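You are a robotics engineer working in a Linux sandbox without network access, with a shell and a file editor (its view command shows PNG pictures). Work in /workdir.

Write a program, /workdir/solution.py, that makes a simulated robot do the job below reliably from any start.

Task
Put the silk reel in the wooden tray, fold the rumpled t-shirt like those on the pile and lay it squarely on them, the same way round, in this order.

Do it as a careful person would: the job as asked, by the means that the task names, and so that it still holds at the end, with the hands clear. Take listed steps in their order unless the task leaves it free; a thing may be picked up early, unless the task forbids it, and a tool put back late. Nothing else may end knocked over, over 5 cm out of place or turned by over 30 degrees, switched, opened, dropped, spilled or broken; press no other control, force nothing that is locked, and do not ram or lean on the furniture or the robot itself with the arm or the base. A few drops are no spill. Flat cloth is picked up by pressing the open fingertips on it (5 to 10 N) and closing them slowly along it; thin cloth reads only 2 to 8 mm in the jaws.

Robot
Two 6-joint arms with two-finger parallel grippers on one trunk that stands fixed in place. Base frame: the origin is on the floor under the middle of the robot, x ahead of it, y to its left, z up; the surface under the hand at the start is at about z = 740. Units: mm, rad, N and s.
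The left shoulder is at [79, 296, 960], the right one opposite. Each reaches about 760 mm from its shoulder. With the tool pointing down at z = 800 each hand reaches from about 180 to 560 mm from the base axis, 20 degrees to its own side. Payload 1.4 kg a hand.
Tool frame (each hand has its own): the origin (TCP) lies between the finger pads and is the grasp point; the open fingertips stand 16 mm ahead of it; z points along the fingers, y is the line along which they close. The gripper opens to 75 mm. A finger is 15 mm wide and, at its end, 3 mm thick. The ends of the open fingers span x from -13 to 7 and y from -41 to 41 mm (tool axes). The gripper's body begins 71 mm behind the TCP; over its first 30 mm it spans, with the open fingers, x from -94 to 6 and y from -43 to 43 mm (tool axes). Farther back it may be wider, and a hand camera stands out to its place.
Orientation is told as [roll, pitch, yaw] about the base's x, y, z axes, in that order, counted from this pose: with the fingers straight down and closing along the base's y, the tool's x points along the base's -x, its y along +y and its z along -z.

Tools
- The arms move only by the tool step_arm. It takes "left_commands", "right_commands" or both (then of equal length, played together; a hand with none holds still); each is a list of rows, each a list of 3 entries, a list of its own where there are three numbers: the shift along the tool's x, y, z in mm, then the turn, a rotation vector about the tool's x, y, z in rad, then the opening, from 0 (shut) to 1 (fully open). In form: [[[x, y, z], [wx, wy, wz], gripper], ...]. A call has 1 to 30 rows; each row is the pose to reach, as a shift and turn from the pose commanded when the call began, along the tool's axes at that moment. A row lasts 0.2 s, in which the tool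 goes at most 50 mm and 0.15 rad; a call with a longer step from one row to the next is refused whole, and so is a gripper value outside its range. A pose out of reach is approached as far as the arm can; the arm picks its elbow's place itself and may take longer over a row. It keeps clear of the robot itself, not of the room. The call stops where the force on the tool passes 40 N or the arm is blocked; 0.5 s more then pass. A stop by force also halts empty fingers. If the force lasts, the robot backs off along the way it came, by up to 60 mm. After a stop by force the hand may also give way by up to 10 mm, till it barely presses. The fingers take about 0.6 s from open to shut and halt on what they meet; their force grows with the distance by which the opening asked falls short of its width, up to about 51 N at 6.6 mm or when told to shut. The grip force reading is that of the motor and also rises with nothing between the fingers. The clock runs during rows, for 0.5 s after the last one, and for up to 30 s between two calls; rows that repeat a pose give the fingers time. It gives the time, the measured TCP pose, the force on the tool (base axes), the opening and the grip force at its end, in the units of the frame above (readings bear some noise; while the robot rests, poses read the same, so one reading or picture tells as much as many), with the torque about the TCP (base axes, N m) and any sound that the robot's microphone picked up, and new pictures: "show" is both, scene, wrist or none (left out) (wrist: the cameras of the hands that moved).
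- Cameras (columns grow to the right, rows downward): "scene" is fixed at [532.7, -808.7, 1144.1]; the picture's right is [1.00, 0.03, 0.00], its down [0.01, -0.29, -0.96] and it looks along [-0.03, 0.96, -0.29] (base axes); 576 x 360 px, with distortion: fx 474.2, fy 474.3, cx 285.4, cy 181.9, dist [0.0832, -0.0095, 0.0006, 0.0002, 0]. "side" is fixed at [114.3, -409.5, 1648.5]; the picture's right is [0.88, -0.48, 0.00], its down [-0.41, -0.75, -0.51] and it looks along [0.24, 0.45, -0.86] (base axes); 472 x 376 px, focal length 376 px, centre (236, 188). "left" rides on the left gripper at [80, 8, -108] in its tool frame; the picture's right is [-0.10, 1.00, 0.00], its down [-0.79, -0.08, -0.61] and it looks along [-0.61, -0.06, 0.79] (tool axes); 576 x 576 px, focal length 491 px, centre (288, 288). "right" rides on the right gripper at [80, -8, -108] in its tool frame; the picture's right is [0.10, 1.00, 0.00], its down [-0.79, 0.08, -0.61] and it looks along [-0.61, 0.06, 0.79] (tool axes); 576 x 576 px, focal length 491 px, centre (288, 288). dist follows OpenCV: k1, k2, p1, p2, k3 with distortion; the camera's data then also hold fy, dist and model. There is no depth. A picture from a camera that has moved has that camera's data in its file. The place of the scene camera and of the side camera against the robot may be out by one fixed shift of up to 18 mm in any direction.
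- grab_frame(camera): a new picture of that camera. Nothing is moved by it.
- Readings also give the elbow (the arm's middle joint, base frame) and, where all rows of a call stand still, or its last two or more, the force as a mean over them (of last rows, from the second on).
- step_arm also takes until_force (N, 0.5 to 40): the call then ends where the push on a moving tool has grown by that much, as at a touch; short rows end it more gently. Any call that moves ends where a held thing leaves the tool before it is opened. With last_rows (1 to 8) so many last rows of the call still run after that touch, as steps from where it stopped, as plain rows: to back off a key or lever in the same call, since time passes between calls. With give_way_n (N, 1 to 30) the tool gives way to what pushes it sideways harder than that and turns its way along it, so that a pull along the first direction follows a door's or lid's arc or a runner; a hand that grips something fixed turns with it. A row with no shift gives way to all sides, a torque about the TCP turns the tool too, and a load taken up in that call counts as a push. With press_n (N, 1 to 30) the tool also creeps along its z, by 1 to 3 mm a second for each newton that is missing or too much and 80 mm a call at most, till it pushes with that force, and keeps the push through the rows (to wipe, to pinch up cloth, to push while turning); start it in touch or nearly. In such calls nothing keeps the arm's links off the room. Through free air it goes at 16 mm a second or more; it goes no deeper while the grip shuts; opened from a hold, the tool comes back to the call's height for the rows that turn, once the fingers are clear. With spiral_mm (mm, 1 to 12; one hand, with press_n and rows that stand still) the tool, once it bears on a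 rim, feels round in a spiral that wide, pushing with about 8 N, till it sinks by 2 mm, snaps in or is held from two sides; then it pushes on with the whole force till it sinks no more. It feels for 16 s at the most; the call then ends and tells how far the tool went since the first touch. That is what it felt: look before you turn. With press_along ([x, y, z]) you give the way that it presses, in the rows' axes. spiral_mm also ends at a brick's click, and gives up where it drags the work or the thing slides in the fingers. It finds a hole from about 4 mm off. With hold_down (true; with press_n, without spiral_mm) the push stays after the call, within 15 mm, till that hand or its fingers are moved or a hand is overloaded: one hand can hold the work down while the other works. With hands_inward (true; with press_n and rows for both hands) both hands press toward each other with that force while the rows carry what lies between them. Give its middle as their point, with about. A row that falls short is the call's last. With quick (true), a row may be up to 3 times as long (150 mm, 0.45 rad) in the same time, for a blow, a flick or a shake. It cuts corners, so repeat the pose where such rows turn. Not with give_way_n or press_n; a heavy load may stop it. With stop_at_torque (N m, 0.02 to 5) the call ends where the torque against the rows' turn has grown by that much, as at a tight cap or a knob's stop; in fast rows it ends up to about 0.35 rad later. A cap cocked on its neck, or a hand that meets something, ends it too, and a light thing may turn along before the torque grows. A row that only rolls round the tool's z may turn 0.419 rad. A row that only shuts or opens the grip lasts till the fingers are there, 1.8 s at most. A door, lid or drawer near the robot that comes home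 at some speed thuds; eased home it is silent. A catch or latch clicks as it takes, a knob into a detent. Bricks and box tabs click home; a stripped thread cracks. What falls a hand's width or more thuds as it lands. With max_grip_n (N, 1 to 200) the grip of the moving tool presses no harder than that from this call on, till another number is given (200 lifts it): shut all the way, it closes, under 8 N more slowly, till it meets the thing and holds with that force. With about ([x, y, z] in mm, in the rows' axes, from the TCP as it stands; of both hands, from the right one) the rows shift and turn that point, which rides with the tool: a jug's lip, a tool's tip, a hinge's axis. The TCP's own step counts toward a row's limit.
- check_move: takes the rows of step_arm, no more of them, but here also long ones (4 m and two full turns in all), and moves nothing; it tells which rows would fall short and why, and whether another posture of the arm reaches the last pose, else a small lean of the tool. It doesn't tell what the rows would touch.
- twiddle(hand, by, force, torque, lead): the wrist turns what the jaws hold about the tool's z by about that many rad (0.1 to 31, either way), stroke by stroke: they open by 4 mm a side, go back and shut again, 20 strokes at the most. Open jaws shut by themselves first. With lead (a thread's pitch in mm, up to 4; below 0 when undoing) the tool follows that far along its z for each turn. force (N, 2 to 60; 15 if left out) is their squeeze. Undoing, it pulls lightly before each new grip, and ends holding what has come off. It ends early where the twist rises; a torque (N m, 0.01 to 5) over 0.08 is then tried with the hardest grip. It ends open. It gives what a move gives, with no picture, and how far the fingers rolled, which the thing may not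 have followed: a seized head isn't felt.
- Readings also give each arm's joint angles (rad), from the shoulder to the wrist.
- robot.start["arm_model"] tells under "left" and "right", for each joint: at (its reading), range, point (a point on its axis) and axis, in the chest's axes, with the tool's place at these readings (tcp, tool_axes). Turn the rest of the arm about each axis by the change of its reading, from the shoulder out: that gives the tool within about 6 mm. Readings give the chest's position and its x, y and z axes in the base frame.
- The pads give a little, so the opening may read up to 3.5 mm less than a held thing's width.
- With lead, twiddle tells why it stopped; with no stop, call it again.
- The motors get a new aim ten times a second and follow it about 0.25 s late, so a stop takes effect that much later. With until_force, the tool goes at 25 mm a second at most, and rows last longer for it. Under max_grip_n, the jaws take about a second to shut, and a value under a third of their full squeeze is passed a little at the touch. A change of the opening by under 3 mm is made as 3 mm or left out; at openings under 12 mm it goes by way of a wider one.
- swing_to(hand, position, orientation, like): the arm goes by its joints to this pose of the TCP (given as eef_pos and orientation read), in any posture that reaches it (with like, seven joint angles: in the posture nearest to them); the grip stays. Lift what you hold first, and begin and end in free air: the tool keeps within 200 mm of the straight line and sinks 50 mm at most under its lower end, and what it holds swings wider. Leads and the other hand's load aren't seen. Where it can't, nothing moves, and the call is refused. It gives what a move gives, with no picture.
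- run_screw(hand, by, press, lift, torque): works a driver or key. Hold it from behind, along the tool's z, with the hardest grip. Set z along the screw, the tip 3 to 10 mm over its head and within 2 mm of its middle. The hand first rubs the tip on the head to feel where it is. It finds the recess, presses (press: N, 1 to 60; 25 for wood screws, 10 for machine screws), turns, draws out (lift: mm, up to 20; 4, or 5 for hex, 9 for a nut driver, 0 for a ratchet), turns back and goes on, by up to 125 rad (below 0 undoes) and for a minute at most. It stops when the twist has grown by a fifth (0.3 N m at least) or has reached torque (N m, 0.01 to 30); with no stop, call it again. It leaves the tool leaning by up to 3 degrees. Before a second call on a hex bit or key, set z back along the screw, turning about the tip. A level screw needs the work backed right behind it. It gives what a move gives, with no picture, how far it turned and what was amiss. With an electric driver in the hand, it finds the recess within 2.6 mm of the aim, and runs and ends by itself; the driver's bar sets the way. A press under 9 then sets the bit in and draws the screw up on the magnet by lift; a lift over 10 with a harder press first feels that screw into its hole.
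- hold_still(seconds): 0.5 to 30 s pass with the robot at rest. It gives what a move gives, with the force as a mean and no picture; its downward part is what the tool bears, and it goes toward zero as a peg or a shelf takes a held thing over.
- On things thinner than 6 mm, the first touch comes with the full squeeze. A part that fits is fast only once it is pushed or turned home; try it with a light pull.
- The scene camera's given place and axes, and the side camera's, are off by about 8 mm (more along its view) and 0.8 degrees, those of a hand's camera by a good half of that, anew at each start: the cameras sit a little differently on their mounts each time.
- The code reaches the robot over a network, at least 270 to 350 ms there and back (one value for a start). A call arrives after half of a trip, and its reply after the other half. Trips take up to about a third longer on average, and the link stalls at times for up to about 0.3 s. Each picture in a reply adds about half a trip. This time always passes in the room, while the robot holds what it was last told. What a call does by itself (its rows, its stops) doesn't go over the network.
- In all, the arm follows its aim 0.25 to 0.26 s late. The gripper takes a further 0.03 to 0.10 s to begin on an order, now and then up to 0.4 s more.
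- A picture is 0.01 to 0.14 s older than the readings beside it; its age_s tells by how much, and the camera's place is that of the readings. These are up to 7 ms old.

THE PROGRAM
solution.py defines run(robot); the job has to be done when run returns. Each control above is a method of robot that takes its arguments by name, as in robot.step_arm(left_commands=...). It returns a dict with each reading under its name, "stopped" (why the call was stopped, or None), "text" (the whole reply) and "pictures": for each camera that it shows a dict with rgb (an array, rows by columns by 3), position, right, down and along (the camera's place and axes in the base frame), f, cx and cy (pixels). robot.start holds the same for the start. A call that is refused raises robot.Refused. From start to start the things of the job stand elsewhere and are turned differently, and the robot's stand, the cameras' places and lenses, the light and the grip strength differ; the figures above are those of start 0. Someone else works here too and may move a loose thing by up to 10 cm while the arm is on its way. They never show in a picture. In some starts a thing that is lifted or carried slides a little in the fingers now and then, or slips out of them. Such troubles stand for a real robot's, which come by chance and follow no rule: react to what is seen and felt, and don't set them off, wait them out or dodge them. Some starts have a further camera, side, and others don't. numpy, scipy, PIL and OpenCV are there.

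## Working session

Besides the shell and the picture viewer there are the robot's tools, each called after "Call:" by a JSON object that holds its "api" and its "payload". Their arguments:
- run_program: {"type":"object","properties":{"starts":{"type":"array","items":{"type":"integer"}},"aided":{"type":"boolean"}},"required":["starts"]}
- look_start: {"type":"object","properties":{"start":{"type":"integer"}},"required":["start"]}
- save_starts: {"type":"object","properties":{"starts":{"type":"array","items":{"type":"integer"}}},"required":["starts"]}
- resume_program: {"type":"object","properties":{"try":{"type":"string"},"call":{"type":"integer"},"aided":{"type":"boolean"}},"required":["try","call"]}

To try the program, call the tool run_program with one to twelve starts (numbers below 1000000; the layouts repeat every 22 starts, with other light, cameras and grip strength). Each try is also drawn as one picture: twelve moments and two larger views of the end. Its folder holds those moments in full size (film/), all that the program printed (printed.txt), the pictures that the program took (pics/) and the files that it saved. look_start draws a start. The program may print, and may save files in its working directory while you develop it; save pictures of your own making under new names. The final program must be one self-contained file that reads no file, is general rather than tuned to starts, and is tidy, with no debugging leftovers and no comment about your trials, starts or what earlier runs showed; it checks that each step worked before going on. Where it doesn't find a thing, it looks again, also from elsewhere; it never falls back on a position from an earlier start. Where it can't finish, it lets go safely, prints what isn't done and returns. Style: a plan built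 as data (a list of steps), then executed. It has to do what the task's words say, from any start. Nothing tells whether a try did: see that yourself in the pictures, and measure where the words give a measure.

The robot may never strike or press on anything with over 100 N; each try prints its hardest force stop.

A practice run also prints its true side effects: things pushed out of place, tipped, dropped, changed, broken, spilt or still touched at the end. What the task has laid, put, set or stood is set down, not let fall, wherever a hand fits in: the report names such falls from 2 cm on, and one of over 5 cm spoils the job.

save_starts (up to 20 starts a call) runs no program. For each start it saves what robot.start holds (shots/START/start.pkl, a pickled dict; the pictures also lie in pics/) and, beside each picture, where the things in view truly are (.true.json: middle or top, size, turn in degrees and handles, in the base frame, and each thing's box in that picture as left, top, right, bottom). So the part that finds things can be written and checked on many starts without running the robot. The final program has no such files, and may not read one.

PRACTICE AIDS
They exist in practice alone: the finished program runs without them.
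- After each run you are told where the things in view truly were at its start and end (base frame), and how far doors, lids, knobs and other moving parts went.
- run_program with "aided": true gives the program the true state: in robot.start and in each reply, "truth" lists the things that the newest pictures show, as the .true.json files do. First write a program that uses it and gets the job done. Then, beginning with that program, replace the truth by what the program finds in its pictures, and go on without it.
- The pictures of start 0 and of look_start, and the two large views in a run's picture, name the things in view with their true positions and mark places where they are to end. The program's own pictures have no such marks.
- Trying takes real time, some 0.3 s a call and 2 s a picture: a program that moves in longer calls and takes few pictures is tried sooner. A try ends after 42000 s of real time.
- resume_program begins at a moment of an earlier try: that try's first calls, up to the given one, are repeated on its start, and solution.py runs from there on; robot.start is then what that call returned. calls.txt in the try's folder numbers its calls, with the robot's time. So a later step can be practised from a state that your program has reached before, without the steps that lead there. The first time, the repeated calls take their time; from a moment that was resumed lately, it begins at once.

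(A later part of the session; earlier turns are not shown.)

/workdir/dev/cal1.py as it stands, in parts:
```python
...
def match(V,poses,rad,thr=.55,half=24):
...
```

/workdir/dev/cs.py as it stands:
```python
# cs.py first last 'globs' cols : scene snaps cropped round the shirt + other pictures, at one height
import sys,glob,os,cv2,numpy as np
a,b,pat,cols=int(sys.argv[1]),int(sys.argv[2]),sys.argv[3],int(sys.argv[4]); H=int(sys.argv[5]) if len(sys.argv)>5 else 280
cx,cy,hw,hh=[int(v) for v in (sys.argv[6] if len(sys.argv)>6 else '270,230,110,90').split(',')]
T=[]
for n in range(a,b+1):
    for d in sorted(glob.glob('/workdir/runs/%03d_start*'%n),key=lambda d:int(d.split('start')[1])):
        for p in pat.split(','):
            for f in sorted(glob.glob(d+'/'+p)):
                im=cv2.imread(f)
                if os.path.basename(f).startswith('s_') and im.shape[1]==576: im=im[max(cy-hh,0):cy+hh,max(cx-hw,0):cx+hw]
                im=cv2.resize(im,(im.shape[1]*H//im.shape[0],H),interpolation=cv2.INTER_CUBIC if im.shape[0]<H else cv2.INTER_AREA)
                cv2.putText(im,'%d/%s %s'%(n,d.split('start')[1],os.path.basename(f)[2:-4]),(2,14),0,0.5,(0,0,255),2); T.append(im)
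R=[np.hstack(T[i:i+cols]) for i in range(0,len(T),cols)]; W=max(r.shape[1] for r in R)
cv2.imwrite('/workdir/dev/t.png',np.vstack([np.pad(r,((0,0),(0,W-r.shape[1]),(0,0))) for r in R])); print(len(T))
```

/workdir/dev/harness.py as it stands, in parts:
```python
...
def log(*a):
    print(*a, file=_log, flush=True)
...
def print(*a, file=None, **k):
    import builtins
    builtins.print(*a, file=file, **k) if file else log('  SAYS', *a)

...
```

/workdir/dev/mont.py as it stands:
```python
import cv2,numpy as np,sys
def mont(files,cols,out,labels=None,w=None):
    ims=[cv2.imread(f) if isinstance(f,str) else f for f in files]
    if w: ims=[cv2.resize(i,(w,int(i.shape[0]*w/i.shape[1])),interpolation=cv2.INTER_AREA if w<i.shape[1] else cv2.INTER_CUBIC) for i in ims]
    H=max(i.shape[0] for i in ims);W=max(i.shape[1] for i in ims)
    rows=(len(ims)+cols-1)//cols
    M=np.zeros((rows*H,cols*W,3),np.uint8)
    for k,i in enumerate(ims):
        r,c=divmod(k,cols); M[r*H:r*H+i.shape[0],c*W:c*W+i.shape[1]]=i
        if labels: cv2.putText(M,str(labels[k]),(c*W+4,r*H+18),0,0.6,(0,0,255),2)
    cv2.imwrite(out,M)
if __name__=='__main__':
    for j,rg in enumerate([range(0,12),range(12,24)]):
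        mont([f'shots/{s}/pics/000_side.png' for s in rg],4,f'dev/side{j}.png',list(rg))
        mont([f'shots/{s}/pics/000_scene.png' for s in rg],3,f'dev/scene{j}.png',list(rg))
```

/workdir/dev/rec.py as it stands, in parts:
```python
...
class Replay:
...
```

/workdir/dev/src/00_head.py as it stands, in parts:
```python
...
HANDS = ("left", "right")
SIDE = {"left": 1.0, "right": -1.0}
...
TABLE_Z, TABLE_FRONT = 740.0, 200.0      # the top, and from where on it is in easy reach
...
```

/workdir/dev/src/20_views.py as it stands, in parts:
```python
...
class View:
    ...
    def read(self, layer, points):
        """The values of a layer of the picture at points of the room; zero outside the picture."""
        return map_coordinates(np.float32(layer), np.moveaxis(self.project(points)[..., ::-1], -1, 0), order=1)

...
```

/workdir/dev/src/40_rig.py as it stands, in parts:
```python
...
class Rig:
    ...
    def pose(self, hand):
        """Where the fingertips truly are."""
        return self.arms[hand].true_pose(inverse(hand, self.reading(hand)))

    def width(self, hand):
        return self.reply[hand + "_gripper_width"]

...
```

```bash
cd /workdir/dev; for s in 0 1 2 3 5 9 11 13 15 17 19 20; do echo == $s; awk '/^C t/,0' ../runs/083_start$s/log.txt | grep -E 'seen|fit|pinch' | cut -c1-200; done; cat src/40_rig.py
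```

```text
== 0
  pinch l+0 r-2 l off[5,-5,-2] ang[-122,2,2] w2.7 r off[-8,2,-2] ang[62,5,2] w3.1
  seen 4 area 42 a -127..109 [-100,88] [-100,98] [-100,101] [-94,103] sides [183,194,193,218] top 42 TRUE [[-77,-36],[-57,42],[-31,-39],[-32,23],[-124,4]]
  fit 5 [105,14] miss 5.4
  pinch l-2 r+0 l off[15,-5,1] ang[64,-13,-4] w6.6 r off[-9,7,3] ang[63,35,2] w6.1
  pinch r-12 r off[-10,9,2] ang[50,30,3] w8.7
== 1
  pinch l+6 r-8 l off[4,-7,0] ang[-128,-6,2] w3.2 r off[-3,2,-1] ang[59,6,1] w6.4
  seen 4 area 46 a -145..100 [-34,94] [-109,113] [-104,114] [-103,110] sides [195,179,219,222] top 36 TRUE [[-84,-71],[-32,39],[-55,-48],[-43,-12],[-117,0]]
  fit 3 [100,19] miss 10.6
  pinch l-2 r+2 l off[11,-7,0] ang[57,0,-3] w7.2 r off[-4,7,4] ang[55,38,1] w7.0
== 2
  pinch l-8 r-6 l off[2,-1,-1] ang[-112,6,5] w2.3 r off[-10,0,-5] ang[65,5,5] w6.0
  seen 4 area 39 a -103..122 [-98,96] [-95,101] [-92,103] [-84,108] sides [192,197,185,195] top 38 TRUE [[-100,-46],[-79,44],[-33,-42],[22,22],[-106,-26]]
  fit 6 [114,18] miss 4.3
  pinch l-6 r-4 l off[19,-6,4] ang[70,-14,-4] w7.3 r off[-16,5,1] ang[76,41,3] w6.8
== 3
  pinch l+4 r-6 l off[8,-5,-2] ang[-121,7,3] w3.6 r off[-7,5,-4] ang[57,0,3] w3.8
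  seen 4 area 42 a -128..107 [-74,92] [-111,93] [-108,96] [-99,98] sides [183,195,194,208] top 39 TRUE [[-69,-74],[-72,24],[-31,-47],[-16,19],[-110,2]]
  fit 3 [104,7] miss 6.4
  pinch l-6 r+0 l off[19,-4,1] ang[69,-13,-4] w8.1 r off[-10,6,1] ang[59,38,3] w4.9
  pinch r-20 r off[-8,5,1] ang[71,41,2] w6.8
== 5
  pinch l+2 r-4 l off[4,-4,-1] ang[-133,-1,1] w4.0 r off[-6,2,-2] ang[43,2,1] w5.8
  seen 4 area 42 a -111..107 [-96,105] [-99,105] [-99,106] [-99,105] sides [196,194,199,202] top 35 TRUE [[-87,-26],[-44,32],[-34,-35],[-17,13],[-115,11]]
  fit -1 [105,-4] miss 7.7
  pinch l-2 r-0 l off[10,-11,2] ang[44,-7,-3] w7.6 r off[-4,9,1] ang[44,23,1] w7.0
== 9
  pinch l+4 r-4 l off[5,-6,-1] ang[-134,0,2] w3.1 r off[-5,2,-1] ang[48,3,1] w4.4
  seen 4 area 42 a -119..111 [-92,100] [-105,99] [-107,99] [-104,97] sides [190,188,194,210] top 38 TRUE [[-80,-17],[-67,34],[-34,-37],[-18,8],[-109,-1]]
  fit -1 [109,1] miss 7.4
  pinch l-2 r+0 l off[10,-9,2] ang[46,-9,-3] w6.0 r off[-3,10,2] ang[45,24,1] w7.5
== 11
  pinch l-4 r-4 l off[8,-7,0] ang[-122,3,3] w3.5 r off[-7,3,0] ang[57,5,2] w4.4
  seen 4 area 43 a -121..111 [-94,96] [-105,102] [-101,102] [-98,100] sides [178,205,193,206] top 41 TRUE [[-83,-50],[-44,26],[-50,-34],[-1,1],[-119,-23]]
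  fit 3 [109,7] miss 7.1
  pinch l-2 r-2 l off[16,-8,4] ang[59,-13,-4] w6.6 r off[-8,6,5] ang[60,35,2] w7.3
== 13
  pinch l-0 r-2 l off[3,-4,-1] ang[-129,2,1] w5.0 r off[-7,3,-4] ang[49,2,2] w4.0
  seen 4 area 40 a -115..110 [-91,87] [-98,94] [-99,96] [-102,93] sides [165,203,190,216] top 35 TRUE [[-91,-31],[-74,36],[-28,-43],[-22,22],[-120,15]]
  fit -0 [108,-1] miss 4.7
  pinch l-4 r+0 l off[13,-7,0] ang[58,-15,-4] w6.3 r off[-8,9,0] ang[42,28,2] w7.5
== 15
  pinch l-2 r-4 l off[2,-3,-1] ang[-131,-1,1] w4.3 r off[-7,4,-1] ang[47,5,2] w5.2
  seen 4 area 41 a -122..105 [-83,96] [-97,100] [-97,103] [-92,106] sides [177,180,197,209] top 39 TRUE [[-80,-22],[-77,37],[-29,-37],[-17,22],[-109,4]]
  fit 3 [104,13] miss 6.0
  pinch l-2 r-0 l off[11,-8,1] ang[50,-8,-3] w4.9 r off[-10,9,3] ang[50,29,3] w6.7
  pinch l-14 l off[12,-6,1] ang[53,-14,-3] w7.5
== 17
  pinch l+2 r-2 l off[6,-9,-1] ang[-130,0,2] w4.3 r off[-9,1,-2] ang[58,6,2] w4.3
  seen 4 area 39 a -127..104 [-82,90] [-104,92] [-98,94] [-92,96] sides [172,194,181,213] top 50 TRUE [[-69,-43],[-86,8],[-31,-52],[-34,41],[-126,-6]]
  fit 3 [99,5] miss 3.8
  pinch l-6 r+0 l off[13,-6,3] ang[69,-10,-3] w8.6 r off[-5,5,2] ang[60,40,2] w7.6
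== 19
  pinch l-0 r-4 l off[6,-7,0] ang[-134,-3,2] w2.7 r off[-6,5,0] ang[43,4,2] w4.3
  seen 4 area 40 a -108..113 [-94,100] [-99,102] [-94,103] [-93,101] sides [185,187,193,198] top 37 TRUE [[-85,-35],[-63,38],[-29,-39],[-16,21],[-104,-3]]
  fit 3 [110,11] miss 5.8
  pinch l-2 r-2 l off[14,-11,3] ang[47,-6,-4] w5.1 r off[-9,14,5] ang[48,27,3] w6.5
  pinch l-20 l off[13,-8,3] ang[53,-14,-4] w7.3
== 20
  pinch l-2 r-2 l off[4,-5,0] ang[-133,0,2] w4.2 r off[-5,3,-2] ang[43,2,2] w4.6
  seen 4 area 41 a -108..111 [-100,97] [-106,95] [-103,95] [-101,95] sides [190,192,186,209] top 37 TRUE [[-74,-23],[-87,43],[-24,-49],[-29,20],[-108,16]]
  fit -1 [110,-1] miss 6.0
  pinch l-2 r+0 l off[11,-9,0] ang[47,-9,-3] w5.7 r off[-4,9,3] ang[45,24,2] w6.5

# ---------------------------------------------------------------- moving the arms

ROW_TIME, ROW_SHIFT, ROW_TURN = 0.2, 46.0, 0.135
JOINT_STIFFNESS = np.array([80.0, 80.0, 80.0, 10.0, 10.0, 10.0])        # N m per rad
JOINT_FRICTION = np.array([0.004, 0.013, 0.008, 0.007, 0.006, 0.006])   # by which a joint trails its command, in rad


class Arm:
    """What is known of one arm: its errors, the angles q that it should read, and those that it was told."""

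    def __init__(self, hand, q, opening):
        self.hand, self.opening = hand, opening
        self.errors, self.clear, self.side_room = USUAL_ERRORS.copy(), None, SIDE_ROOM
        self.pile, self.held_from = PLATFORM, None
        self.rest_at(q)

    def rest_at(self, q):
        self.q = self.told = q
        tip = self.true_pose(q)
        yaw, tilt = angles_of(tip.R)
        self.goal = Goal(tip.p, q[0] + wrap(yaw - q[0]), tilt, LOOK)

    def true_pose(self, q):
        return forward(self.hand, bent(q, weight_torques(self.hand, q), self.errors))[0]

    def leading(self, path):
        """The commands for a path: they run ahead of it by as much as friction holds the joints back."""
        lead, commands = np.clip(self.told - self.q, -JOINT_FRICTION, JOINT_FRICTION), []
        for before, q in zip([self.q, *path], path):
            lead = np.clip(lead + 1.5 * (q - before), -JOINT_FRICTION, JOINT_FRICTION)
            commands.append(q + lead)
        return commands

    def pressing(self, force):
        """The command that presses the fingertips straight down where they are."""
        tip, origins, frames = forward(self.hand, self.q)
        torques = load_torques(origins, frames, tip.p, force)
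        return self.q + torques / JOINT_STIFFNESS + JOINT_FRICTION * np.tanh(torques / 0.1)

    def rows(self, commands, openings):
        start, poses = forward(self.hand, self.told)[0], forward(self.hand, np.array(commands))[0]
        shifts = (poses.p - poses.R @ TIP - start.p + start.R @ TIP) @ start.R
        return [[shift.tolist(), turn.tolist(), float(opening / OPEN)]
                for shift, turn, opening in zip(shifts, rotvec(start.R.T @ poses.R), openings)]


class Rig:
    """Both arms, moved together along planned paths."""

    def __init__(self, robot):
        self.robot, self.reply = robot, robot.start
        self.arms = {hand: Arm(hand, inverse(hand, self.reading(hand)), OPEN if self.width(hand) > 40 else 0.0)
                     for hand in HANDS}

    def reading(self, hand):
        R = Rotation.from_euler("xyz", self.reply[hand + "_orientation"]).as_matrix() @ DOWN
        return Pose(np.array(self.reply[hand + "_eef_pos"]) + R @ TIP, R)

    def pose(self, hand):
        """Where the fingertips truly are."""
        return self.arms[hand].true_pose(inverse(hand, self.reading(hand)))

    def width(self, hand):
        return self.reply[hand + "_gripper_width"]

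    def views(self):
        pictures = self.reply.get("pictures") or {}
        return [View(self.arms[hand], pictures[hand], self.reading(hand)) for hand in HANDS if hand in pictures]

    def restart(self, hands=HANDS):
        """Sets the commands to where the hands are, so that shifts count from a known pose."""
        for hand in hands:
            pose = self.reading(hand)
            self.arms[hand].rest_at(inverse(hand, pose))
            try:
                self.reply = self.robot.swing_to(hand=hand, position=(pose.p - pose.R @ TIP).tolist(),
                                                 orientation=Rotation.from_matrix(pose.R @ DOWN).as_euler("xyz").tolist())
            except self.robot.Refused:
                continue

    def play(self, commands, openings=None, **options):
        """Runs one call, with a row for each command. Raises Stopped if it is cut short."""
        for hand, track in commands.items():
            arm = self.arms[hand]
            widths = (openings or {}).get(hand, [arm.opening] * len(track))
            options[hand + "_commands"] = arm.rows(track, widths)
            arm.told, arm.opening = track[-1], widths[-1]
        self.reply = self.robot.step_arm(**options)
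        stopped = self.reply["stopped"] or next((key for key in self.reply if "out of reach" in key), None)
        if stopped:
            self.restart(commands)
            raise Stopped(stopped)

    def in_rows(self, path, speed):
        """The commands of both arms for a path, at steps that fit into a row."""
        knots, needs = {}, []
        for index, (hand, arm) in enumerate(self.arms.items()):
            coarse = [arm.told, *arm.leading(path[:, index])]
            knots[hand] = resampled(coarse, np.arange(len(coarse)), np.linspace(0, len(path), 8 * len(path) + 1))
            tips = forward(hand, knots[hand])[0]
            needs += [np.linalg.norm(np.diff(tips.p - tips.R @ TIP, axis=0), axis=1) / min(speed * ROW_TIME, ROW_SHIFT),
                      np.linalg.norm(rotvec(tips.R[:-1].swapaxes(1, 2) @ tips.R[1:]), axis=1) / ROW_TURN]
        times = np.r_[0, np.cumsum(np.max(needs, axis=0) + 1e-4)]
        rows = np.linspace(0, times[-1], int(times[-1]) + 2)[1:]
        return {hand: resampled(knots[hand], times, rows) for hand in HANDS}

    def in_reach(self, commands):
        count = len(commands["left"])
        picked = np.unique(np.linspace(0, count - 1, min(count, 30)).round().astype(int))
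        rows = {hand + "_commands": arm.rows(commands[hand][picked], [arm.opening] * 30) for hand, arm in self.arms.items()}
        return "fall short" not in self.robot.check_move(**rows)["text"]

    def plan(self, stations, way, speed):
        """The knots, path and commands of the first way on which the arms keep well apart, else of the best one."""
        detours, best, widest = [()], None, -np.inf
        if way is ROAM:
            parked = {hand: viewpoint(hand, *PARKING) for hand in stations[0]}
            detours += [(parked,)] + [(parked, {hand: goal}) for hand, goal in stations[0].items() if len(parked) > 1]
        for margin, detour in product((0, 12, 28), detours):
            knots = knots_through(self.arms, (*detour, *stations), way)
            path = smooth_path(self.arms, knots, margin)
            commands = self.in_rows(path, speed)
            gap = ball_gaps(*(ball_centres(hand, commands[hand]) for hand in HANDS), RADII, RADII).min()
            if gap > widest + 3 and self.in_reach(commands):
                best, widest = (knots, path, commands), gap
            if widest > 15:
                break
        if not best:
            raise Trouble("the arms find no way")
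        return best

    def move(self, *stations, speed=200, way=None, rest=0, show="none", **options):
        """Takes the hands through the stations, each a goal for one hand or both."""
        knots, path, commands = self.plan(stations, way, speed)
        count = len(commands["left"])
        rows = np.minimum(np.arange(count + rest), count - 1)
        parts = np.array_split(rows, -(-len(rows) // 30))
        for part in parts:
            self.play({hand: commands[hand][part] for hand in HANDS}, show=show if part is parts[-1] else "none", **options)
        for index, (hand, arm) in enumerate(self.arms.items()):
            arm.q, arm.goal = path[-1, index], knots[hand][-1]

    def set_jaws(self, hands, openings, **options):
        """Steps the jaws through the openings while the hands stand still."""
        self.play({hand: [self.arms[hand].told] * len(openings) for hand in hands},
                  {hand: openings for hand in hands}, **options)

    def look(self, station):
        """Takes the hands to the station, through free air, and returns what their cameras show."""
        self.move(station, speed=230, way=ROAM, rest=1, show="wrist")
        return {view.arm.hand: view for view in self.views()}

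    def backed_off(self, station, distance):
        """The station with each hand drawn back along its fingers."""
        whole = {hand: station.get(hand, arm.goal) for hand, arm in self.arms.items()}
        axes = {hand: self.arms[hand].true_pose(q).R[:, 2] for hand, q in zip(HANDS, postures(self.arms, [whole])[0][0])}
        return {hand: goal._replace(p=goal.p - distance * axes[hand], slack=(*goal.slack[:3], 0.1, goal.slack[4]),
                                    tilt=np.arctan2(axes[hand][:2] @ direction(goal.yaw), -axes[hand][2]))
                for hand, goal in station.items()}

    def goals(self, hands=HANDS):
        return {hand: self.arms[hand].goal for hand in hands}

    def open_with_next_move(self, hands=HANDS, opening=OPEN):
        for hand in hands:
            self.arms[hand].opening = opening



def check_hold(rig, hands=HANDS, least=0.6):
    for hand in hands:
        if rig.width(hand) < least:
            raise Trouble(f"the {hand} hand is empty")


def let_go_safely(rig):
    """Takes what the hands hold back to where it lay, opens them there and lifts them clear."""
    shut = {hand: arm.held_from for hand, arm in rig.arms.items() if arm.opening == 0 and arm.held_from}
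    loaded = {hand: goal for hand, goal in shut.items() if rig.width(hand) > 0.6}
    empty = {hand: arm.goal for hand, arm in rig.arms.items() if hand not in loaded and arm.goal.p[2] < TABLE_Z + 90}

    def lay_back():
        rig.move(lifted(loaded, 60), lifted(loaded, 15), speed=120, way=CARRY)
        rig.move(loaded, speed=40)

    def open_jaws(hands):
        for hand in hands:
            rig.set_jaws([hand], [min(rig.width(hand) + 20, OPEN)])

    for hands, action in ((empty, lambda: open_jaws(empty)), (empty, lambda: rig.move(lifted(empty, 90, CARRY))),
                          (loaded, lay_back), (loaded, lambda: open_jaws(loaded)),
                          (loaded, lambda: rig.move(lifted(rig.goals(loaded), 90, CARRY)))):
        try:
            if hands:
                action()
        except (Trouble, rig.robot.Refused) as trouble:
            print("While letting go:", trouble)
    rig.open_with_next_move()
```

```bash
cd /workdir/dev; ls ../runs/083_start11/film ../runs/083_start13/film ../runs/083_start5/film; python3 - <<'E'
import cv2, glob, numpy as np
ims=[]
for s in (9,11,13,5):
    f=sorted(glob.glob(f'/workdir/runs/083_start{s}/film/*.png'))[-2]
    im=cv2.imread(f); print(f, im.shape); ims.append(im)
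h=min(i.shape[0] for i in ims); w=min(i.shape[1] for i in ims)
ims=[i[:h,:w] for i in ims]
cv2.imwrite('t.png', np.vstack([np.hstack(ims[:2]),np.hstack(ims[2:])]))
E
```

```text
../runs/083_start11/film:
00_0s.png
01_20s.png
02_37s.png
03_59s.png
04_78s.png
05_99s.png
06_137s.png
07_162s.png
08_192s.png
09_232s.png
10_276s.png
11_307s.png

../runs/083_start13/film:
00_0s.png
01_19s.png
02_39s.png
03_64s.png
04_83s.png
05_103s.png
06_127s.png
07_155s.png
08_186s.png
09_244s.png
10_293s.png
11_310s.png

../runs/083_start5/film:
00_0s.png
01_23s.png
02_44s.png
03_71s.png
04_94s.png
05_112s.png
06_140s.png
07_168s.png
08_212s.png
09_277s.png
10_326s.png
11_364s.png
/workdir/runs/083_start9/film/10_291s.png (400, 640, 3)
/workdir/runs/083_start11/film/10_276s.png (400, 640, 3)
/workdir/runs/083_start13/film/10_293s.png (400, 640, 3)
/workdir/runs/083_start5/film/10_326s.png (400, 640, 3)
```

View /workdir/dev/t.png

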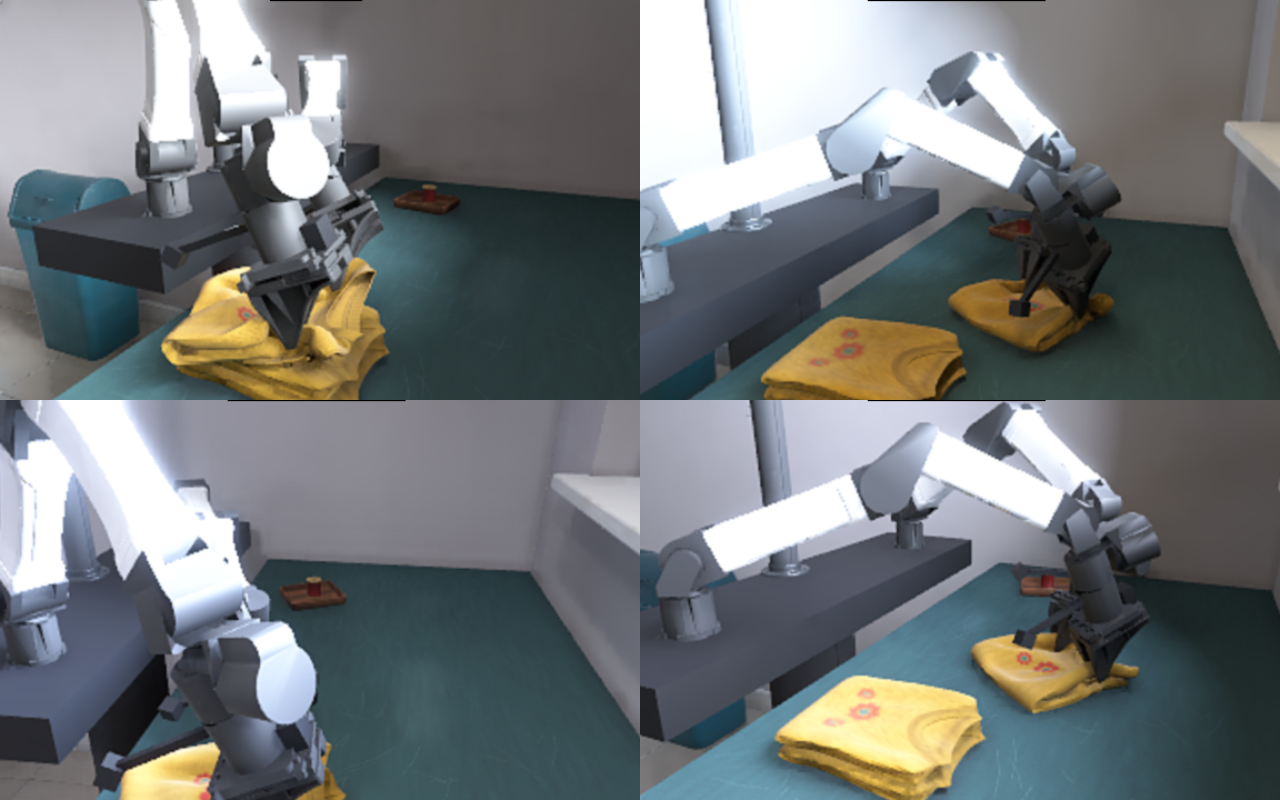

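```bash
cd /workdir/dev; cat rec.py; grep -n "roll" old/src*/82_fold.py x1_plans.txt | cut -c1-260; cat src/12_paths.py; python3 cs.py 83 83 'p_*_Dl.jpg' 7 220
```

```text
import glob,pickle,time,sys,os
exec(''.join(open(f).read() for f in sorted(glob.glob('/workdir/dev/src/[0-8]*.py'))))
np.set_printoptions(precision=2,suppress=True,linewidth=170)
from mont import mont
def load(run):
    f=open(f'/workdir/runs/{run}/rec.pkl','rb');R=[]
    while True:
        try: R.append(pickle.load(f))
        except EOFError: return R
def decoded(r):
    r=dict(r);r['pictures']={n:{**p,'rgb':cv2.imdecode(p['rgb'],1)} for n,p in r['pictures'].items()};return r
class Fake: pass
class Replay:
    def __init__(s,run,n=8):
        s.R=load(run);f=Fake();f.start=decoded(s.R[0][2]);s.rig=Rig(f)
        if os.path.exists(f'/workdir/runs/{run}/cal.pkl'):
            for h,(e,c) in pickle.load(open(f'/workdir/runs/{run}/cal.pkl','rb')).items(): s.rig.arms[h].errors,s.rig.arms[h].clear=e,c
        else: calibrate(s.rig.arms,s.views(range(n)))
    def views(s,idx):
        V=[]
        for i in idx:
            if 'left_eef_pos' in s.R[i][2]: s.rig.reply=decoded(s.R[i][2]);V+=s.rig.views()
        return V
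def ortho(views,x0,x1,y0,y1,step=1.0,h=2.0,grid=50):
    size=(int((x1-x0)/step),int((y1-y0)/step));acc=np.zeros(size[::-1]+(3,),'f4');W=np.zeros(size[::-1],'f4')
    for v in views:
        d=v.depths(h);w=cv2.distanceTransform(np.pad(v.arm.clear[1:-1,1:-1],1),cv2.DIST_L2,3).clip(0,40)/40*(300/d)**4
        w=v.warp(w.astype('f4'),(x0,y0),size,step,h)**2;acc+=v.warp(v.rgb,(x0,y0),size,step,h)*w[...,None];W+=w
    im=(acc/(W[...,None]+1e-12)).astype('u1')[...,::-1].transpose(1,0,2)[::-1,::-1].copy()
    if grid:
        for x in range(int(np.ceil(x0/grid)*grid),x1,grid):
            r=int((x1-x)/step)-1;im[r,::4]=255;cv2.putText(im,str(x),(2,r-2),0,.4,(255,255,255))
        for y in range(int(np.ceil(y0/grid)*grid),y1,grid):
            c=int((y1-y)/step)-1;im[::4,c]=255;cv2.putText(im,str(y),(c+2,12),0,.4,(255,255,255))
    return im
old/src2/82_fold.py:17:D = dict(inset=18, opening=44, force=9, length=165, roll=0.0, gap=40)
old/src2/82_fold.py:167:        roll = np.sin(-SIDE[hand] * D["roll"]) * np.sign(np.cos(s.goal.yaw - fold.angle - np.pi))
old/src2/82_fold.py:168:        spots[hand] = s._replace(goal=s.goal._replace(p=s.goal.p + [0, 0, abs(roll) * s.opening / 2 * D.get("up", 0.5)], roll=roll))

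# ---------------------------------------------------------------- planning the way of both arms
# A goal is a place for the fingertips with a wished yaw and tilt, and both fingertips level (no roll).
# Its slack tells how much each may be missed: mm across, mm in height, and rad of yaw, tilt and roll.
# With a point (in tool axes, from the fingertips), the place is meant for that point.

Goal = namedtuple("Goal", "p yaw tilt slack point", defaults=(np.zeros(3),))
ROAM, LOOK = (60, 12, 2.0, 1.5, 2.0), (8, 8, 0.08, 0.05, 0.2)
CARRY, LEVEL = (0.7, 0.7, 0.5, 0.6, 1.0), (0.5, 0.5, 0.2, 0.3, 0.01)
KNOT_SPACING, JOINT_STEP, WRIST_TURN = 35.0, 0.3, 1.85
PLATFORM = (np.array([0.0, 0.0, 845.5]), np.array([165.0, 900.0, 26.5]))      # under the shoulders: middle, half sizes
SIDE_ROOM = 490.0          # an arm swings out no farther than this, unless the table was seen to go on

# An arm as balls (link, x, y, z, radius): the fingers, the hand with its camera, the wrist, the forearm and the upper arm.
BALLS = np.array([(5, -36, 0, -146, 24), (5, -39, 42, -91, 14), (5, -39, -42, -91, 14), (5, 41, 48, -98, 20),
                  (5, 41, -48, -98, 20), (5, 0, 0, -51, 32), (5, 0, 0, 0, 34), (5, -64, 0, -53, 10),
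                  (5, -122, 0, -44, 18), (4, 55, 0, 0, 38), (4, 106, 0, 0, 42), (3, 0, 0, 0, 44)]
                 + [(2, x, 0, 60, 36) for x in (200, 155, 110, 65, 20)]
                 + [(1, 0, 0, z, 45) for z in (50, 105, 160, 215)] + [(2, 0, 0, 0, 56)], float)
RADII = BALLS[:, 4]
HAND_PART, UPPER_PART = slice(0, 10), slice(17, 21)


def ball_centres(hand, q):
    _, origins, frames = forward(hand, q)
    return np.stack([origins[int(ball[0])] + frames[int(ball[0])] @ ball[1:4] for ball in BALLS], axis=-2)


def ball_gaps(a, b, radii_a, radii_b):
    """For each ball of a, the gap to the nearest ball of b."""
    squares = (a * a).sum(axis=-1)[..., None] + (b * b).sum(axis=-1)[..., None, :] - 2 * a @ b.swapaxes(-1, -2)
    return (np.sqrt(np.maximum(squares, 1e-6)) - radii_b).min(axis=-1) - radii_a


def box_gaps(points, middle, half):
    """How far points lie outside a box; inside it is negative."""
    beyond = abs(points - middle) - half
    return np.linalg.norm(np.maximum(beyond, 0), axis=-1) + np.minimum(beyond.max(axis=-1), 0)


def crowding(room, wanted, scale):
    return (np.maximum(wanted - room, 0) / scale) ** 2


def shortcomings(arms, q, goals, margin):
    """How badly the joint angles (..., knot, hand, joint) miss the goals or crowd joint ends and obstacles."""
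    terms, centres = [], []
    for index, hand in enumerate(HANDS):
        own, goal = q[..., index, :], goals[hand]
        tip = arms[hand].true_pose(own)
        terms += [(tip.p + (tip.R @ goal.point[..., None])[..., 0] - goal.p) / goal.slack[:, [0, 0, 1]],
                  (wrap(heading(tip.R[..., 1]) - np.pi / 2 - goal.yaw) / goal.slack[:, 2])[..., None],
                  (tip.R[..., 2] - attitude(goal.yaw, goal.tilt)[..., 2]) / goal.slack[:, 3:4],
                  tip.R[..., 2, 1:2] / goal.slack[:, 4:],
                  crowding(np.minimum(own - JOINT_LOW, JOINT_HIGH - own), 0.14 + margin / 300, 0.035),
                  crowding(own[..., 2:3], 0.9, 0.4)]
        centres.append(ball_centres(hand, own))
        near, radii = centres[-1][..., HAND_PART, :], RADII[HAND_PART]
        to_platform, to_pile = (box_gaps(near, *block) for block in (PLATFORM, arms[hand].pile))
        to_arm = ball_gaps(near, centres[-1][..., UPPER_PART, :], radii, RADII[UPPER_PART])
        to_shoulder = np.linalg.norm(np.maximum(near - shoulder(hand), [-np.inf, -np.inf, 0]), axis=-1)
        terms += [crowding(gap, wanted + margin, scale) for gap, wanted, scale in
                  ((to_platform - radii, 24, 7), (to_shoulder - radii, 92, 7), (to_arm, 30, 10),
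                   ((near[..., 2] - radii)[..., 1:] - TABLE_Z, 40, 10), ((to_pile - radii)[..., 1:], 22, 6))]
        terms.append(crowding(arms[hand].side_room - SIDE[hand] * centres[-1][..., 1] - RADII, 0, 4))
    apart = 40 + margin + 0.4 * np.maximum(*(goals[hand].slack[:, :1] for hand in HANDS))
    return np.concatenate(terms + [crowding(ball_gaps(*centres, RADII, RADII), apart, 10)], axis=-1)


def within_turn(hand, goal):
    """The goal with no more of its yaw than the wrist can give."""
    outward = azimuth(hand, goal.p)
    return goal._replace(yaw=np.clip(goal.yaw, outward - WRIST_TURN, outward + WRIST_TURN))


def knots_through(arms, stations, way):
    """Goals at short steps from where the hands are through the stations; a hand left out stays."""
    last = {hand: arms[hand].goal for hand in HANDS}
    knots = {hand: [] for hand in HANDS}
    for station in stations:
        ends = {hand: within_turn(hand, station.get(hand, last[hand])) for hand in HANDS}
        count = max(int(norm(ends[hand].p - last[hand].p) / KNOT_SPACING + abs(ends[hand].yaw - last[hand].yaw) / 0.4)
                    for hand in HANDS) + 1
        for hand in HANDS:
            a, b = last[hand], ends[hand]
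            for s in np.arange(1, count + 1) / count:
                slack = way if way and s < 1 and hand in station else b.slack
                p, yaw, tilt, point = (u + (v - u) * s for u, v in zip((*a[:3], a.point), (*b[:3], b.point)))
                knots[hand].append(Goal(p, yaw, tilt, slack, point))
        last = ends
    return knots


def first_guess(hand, goal):
    """Joint angles for a goal, with the fingers swung outward as far as reach demands."""
    outward = azimuth(hand, goal.p)
    for swing in np.arange(0, 1.6, 0.1):
        R = turned(2, outward) @ turned(1, -swing) @ turned(2, -outward) @ attitude(goal.yaw, goal.tilt)
        q = inverse(hand, Pose(goal.p, R))
        if q[2] > 0.7 and q[3] < 1.45:
            break
    return np.clip(q, JOINT_LOW + 0.2, JOINT_HIGH - 0.1)


def smooth_path(arms, knots, margin=0.0):
    """The joint angles (knot, hand, joint) that best meet the knots on a smooth way from the present ones."""
    goals = {hand: Goal(*map(np.array, zip(*knots[hand]))) for hand in HANDS}
    q = np.array([[first_guess(hand, goal) for goal in knots[hand]] for hand in HANDS]).swapaxes(0, 1)
    start, count = np.array([[arms[hand].q for hand in HANDS]]), len(q)
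    steps = np.kron(np.eye(count) - np.eye(count, k=-1), np.eye(12)) / JOINT_STEP
    stiffness, nudges = steps.T @ steps, 1e-5 * np.eye(13, 12, k=-1).reshape(13, 1, 2, 6)

    def cost(path):
        return np.sum(shortcomings(arms, path, goals, margin) ** 2) + np.sum((steps @ (path - start).ravel()) ** 2)

    best, damping = cost(q), 30.0
    for _ in range(60):
        misses = shortcomings(arms, q + nudges, goals, margin)
        slopes = (misses[1:] - misses[0]).swapaxes(0, 1) / 1e-5
        curvature = block_diag(*(slopes @ slopes.swapaxes(1, 2))) + stiffness
        gradient = (slopes @ misses[0][..., None]).ravel() + stiffness @ (q - start).ravel()
        while damping < 1e8:
            trial = q - np.linalg.solve(curvature + damping * np.eye(q.size), gradient).reshape(q.shape)
            if cost(trial) < best:
                break
            damping *= 4
        else:
            break
        gain, q, damping = best - cost(trial), trial, damping / 3
        best -= gain
        if gain < 0.002 * count and damping < 100:
            break
    return q


def postures(arms, stations):
    """For each of many stations, the best joint angles of both arms and how badly they meet it."""
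    goals = {hand: Goal(*map(np.array, zip(*(station[hand] for station in stations)))) for hand in HANDS}
    q = np.array([[first_guess(hand, station[hand]) for hand in HANDS] for station in stations])
    nudges, damping = 1e-5 * np.eye(13, 12, k=-1).reshape(13, 1, 2, 6), np.full(len(q), 30.0)
    best = np.sum(shortcomings(arms, q, goals, 0) ** 2, axis=1)
    for _ in range(14):
        misses = shortcomings(arms, q + nudges, goals, 0)
        slopes = (misses[1:] - misses[0]).swapaxes(0, 1) / 1e-5
        curvature = slopes @ slopes.swapaxes(1, 2) + damping[:, None, None] * np.eye(12)
        trial = q - np.linalg.solve(curvature, slopes @ misses[0][..., None]).reshape(q.shape)
        cost = np.sum(shortcomings(arms, trial, goals, 0) ** 2, axis=1)
        better = cost < best
        q[better], best[better] = trial[better], cost[better]
        damping *= np.where(better, 0.4, 8)
    return q, best


def facing(hand, place, closing):
    """The yaw nearest to the arm's own heading at which the jaws close along a heading."""
    outward = azimuth(hand, place)
    return outward + wrap(2 * (closing - np.pi / 2 - outward)) / 2


def shifted(station, shift, slack=None):
    return {hand: goal._replace(p=goal.p + shift, slack=slack or goal.slack) for hand, goal in station.items()}


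def lifted(station, h, slack=None):
    return shifted(station, [0, 0, h], slack)

14
```

View /workdir/dev/t.png

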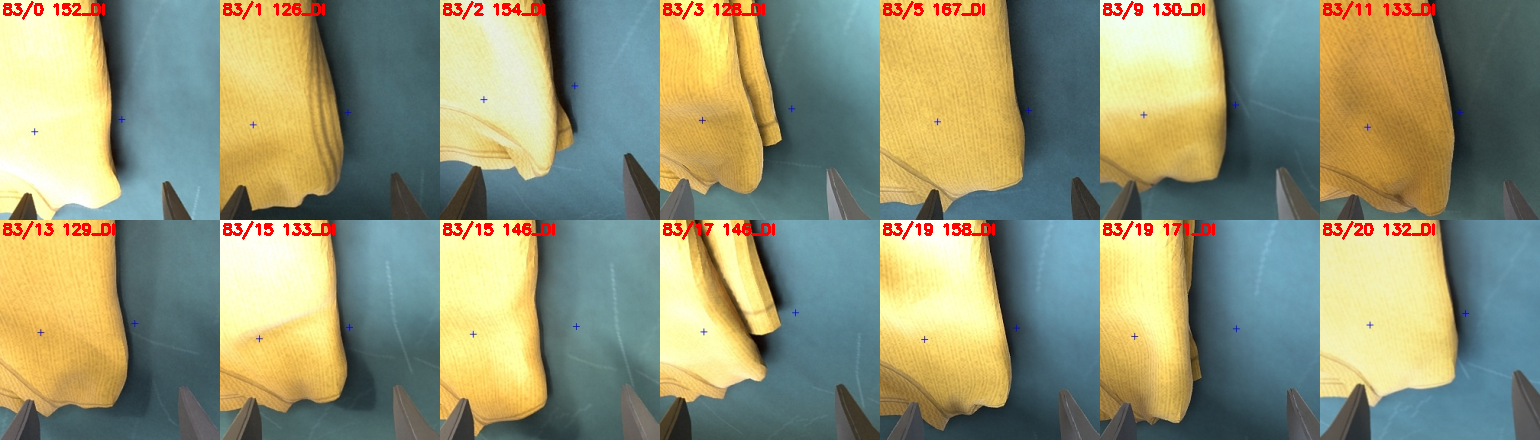

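```bash
cd /workdir/dev; python3 cs.py 83 83 'w_999_end.jpg' 4 380
```

```text
12
```

View /workdir/dev/t.png

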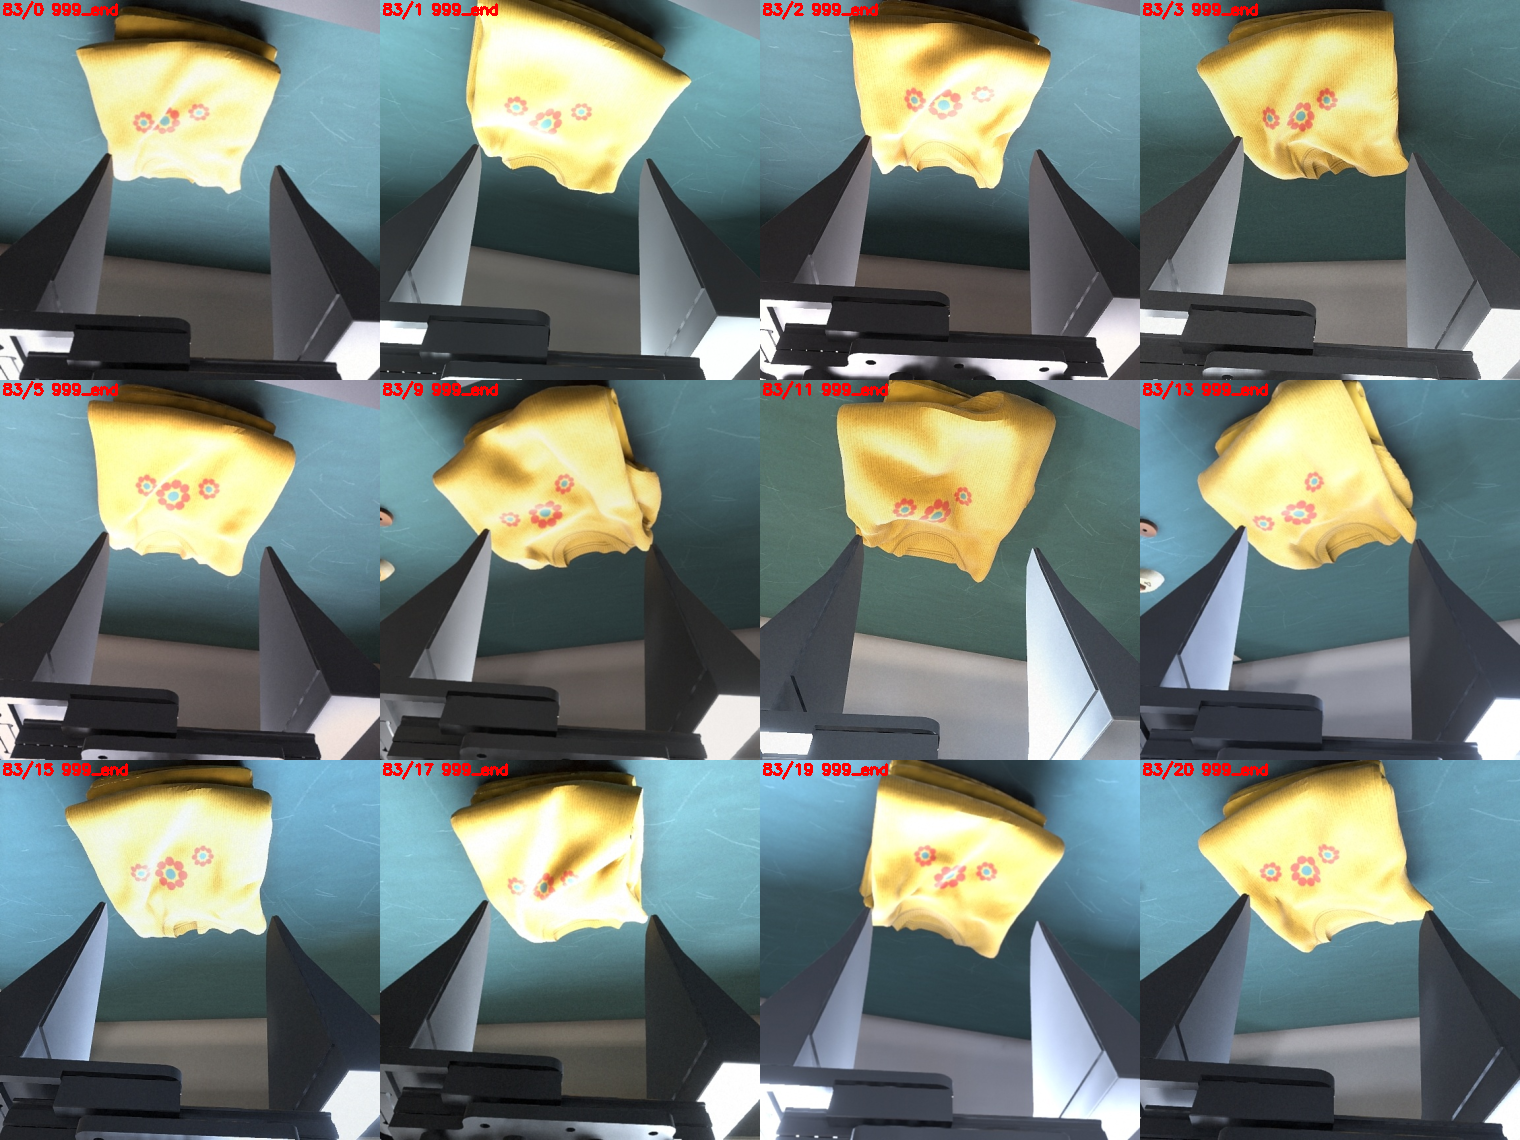

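```bash
cd /workdir/dev; cat th.py; cat > tp.py <<'E'
from rec import *
import re
for s in (0,1,2,3,5,9,11,13,15,17,19,20):
    run=f'083_start{s}'; R=Replay(run); L=open(f'/workdir/runs/{run}/log.txt').read().split('\nD t')[1].split('\n')
    for i,l in enumerate(L):
        if l.startswith('  pinch'):
            n=int(re.match(r'#?(\d+)',L[i-1]).group(1)); out=''
            for h in HANDS:
                if f' {h[0]} off' not in l: continue
                P=[]
                for k in (n-1,n):
                    R.rig.reply=R.R[k][2]; P.append((R.rig.pose(h),R.rig.width(h)))
                (a,w),(b,w2)=P; o=SIDE[h]*a.R[:,1]
                out+=' %s outer z %.1f inner z %.1f  moved in %.1f end z %.1f w %.1f|'%(h[0],(a.p+o*w/2)[2]-TABLE_Z,(a.p-o*w/2)[2]-TABLE_Z,-(b.p-a.p)@o,b.p[2]-TABLE_Z,w2)
            print(s,out)
E
python3 tp.py; python3 - <<'E'
import cv2,glob,numpy as np
ims=[cv2.imread(glob.glob(f'/workdir/runs/083_start{s}/h_*_r.jpg')[0]) for s in (3,17,9,0)]
cv2.imwrite('/workdir/dev/t.png',cv2.resize(np.hstack(ims),None,fx=.65,fy=.65))
E
```

```text
from rec import *
T=[]
for n,s in ((67,0),(68,3),(69,13),(70,2),(72,3),(79,0),(80,3),(81,0)):
    run='%03d_start%d'%(n,s); R=Replay(run); k=int(glob.glob(f'/workdir/runs/{run}/h_*_r.jpg')[0].split('_')[-2])
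    st=pickle.load(open(f'/workdir/runs/066_start{s}/state_B.pkl','rb'))[1]; hem=Frame(*st['hem'][1:]); pts=hem.of(st['shirt'])
    v=[v for v in R.views([k]) if v.arm.hand=='right'][0]
    tip=hem.of(R.rig.pose('right').p)
    A_,U=np.meshgrid(np.arange(tip[0]-130,tip[0]-400,-1),np.arange(200,-160,-1),indexing='ij'); P=at_height(hem.placed(np.dstack([A_,U])),5)
    im=cv2.remap(v.rgb,v.project(P).astype('f4'),None,1)[...,::-1].copy()
    land=hem.of(st['landing'])[0]-50*(n>75); d=drift(v,Frame(hem.at(land+33,0),hem.angle),span_at(pts,45)); print(run,d,land,span_at(pts,45))
    for a,u in pts[pts[:,0]<90]: cv2.circle(im,(int(200-u-d),int(tip[0]-130-(a+land+33))),1,(255,0,0),-1)
    cv2.putText(im,'%s tip %.0f %.0f'%(run,*tip),(2,14),0,.5,(0,0,255),1); T.append(im)
cv2.imwrite('t.png',np.vstack([np.hstack(T[:4]),np.hstack(T[4:])]))
0  l outer z 1.2 inner z 1.8  moved in 13.6 end z 1.4 w 6.6| r outer z 3.9 inner z 3.9  moved in 12.5 end z 3.2 w 6.1|
0  r outer z 2.3 inner z 3.1  moved in 13.0 end z 2.1 w 8.7|
1  l outer z 0.5 inner z 0.8  moved in 12.9 end z 0.2 w 7.2| r outer z 3.8 inner z 3.7  moved in 11.3 end z 3.6 w 7.0|
2  l outer z 4.0 inner z 4.5  moved in 16.5 end z 4.2 w 7.3| r outer z 1.3 inner z 1.3  moved in 15.1 end z 0.7 w 6.8|
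3  l outer z 0.7 inner z 1.6  moved in 14.4 end z 1.4 w 8.1| r outer z 0.4 inner z 0.9  moved in 11.4 end z 0.7 w 4.9|
3  r outer z 1.1 inner z 1.3  moved in 10.3 end z 0.8 w 6.8|
5  l outer z 1.0 inner z 1.8  moved in 1.2 end z 1.8 w 7.6| r outer z 0.9 inner z 1.2  moved in 2.3 end z 1.2 w 7.0|
9  l outer z 1.6 inner z 2.2  moved in 2.7 end z 1.9 w 6.0| r outer z 2.0 inner z 2.3  moved in 0.6 end z 2.1 w 7.5|
11  l outer z 3.9 inner z 4.2  moved in 17.9 end z 4.1 w 6.6| r outer z 5.4 inner z 5.4  moved in 12.6 end z 5.0 w 7.3|
13  l outer z -0.4 inner z 0.4  moved in 13.6 end z 0.2 w 6.3| r outer z 0.6 inner z 0.7  moved in 11.7 end z 0.0 w 7.5|
15  l outer z 0.7 inner z 0.9  moved in 13.1 end z 1.2 w 4.9| r outer z 2.8 inner z 3.1  moved in 12.8 end z 2.8 w 6.7|
15  l outer z 0.1 inner z 0.7  moved in 11.2 end z 1.3 w 7.5|
17  l outer z 2.7 inner z 3.2  moved in 13.7 end z 3.3 w 8.6| r outer z 2.7 inner z 2.7  moved in 9.1 end z 2.4 w 7.6|
19  l outer z 2.8 inner z 3.0  moved in 17.6 end z 3.2 w 5.1| r outer z 4.8 inner z 5.2  moved in 14.9 end z 4.6 w 6.5|
19  l outer z 3.0 inner z 3.6  moved in 14.3 end z 3.2 w 7.3|
20  l outer z -0.5 inner z 0.1  moved in 2.1 end z 0.1 w 5.7| r outer z 2.6 inner z 2.9  moved in 1.2 end z 2.6 w 6.5|
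```

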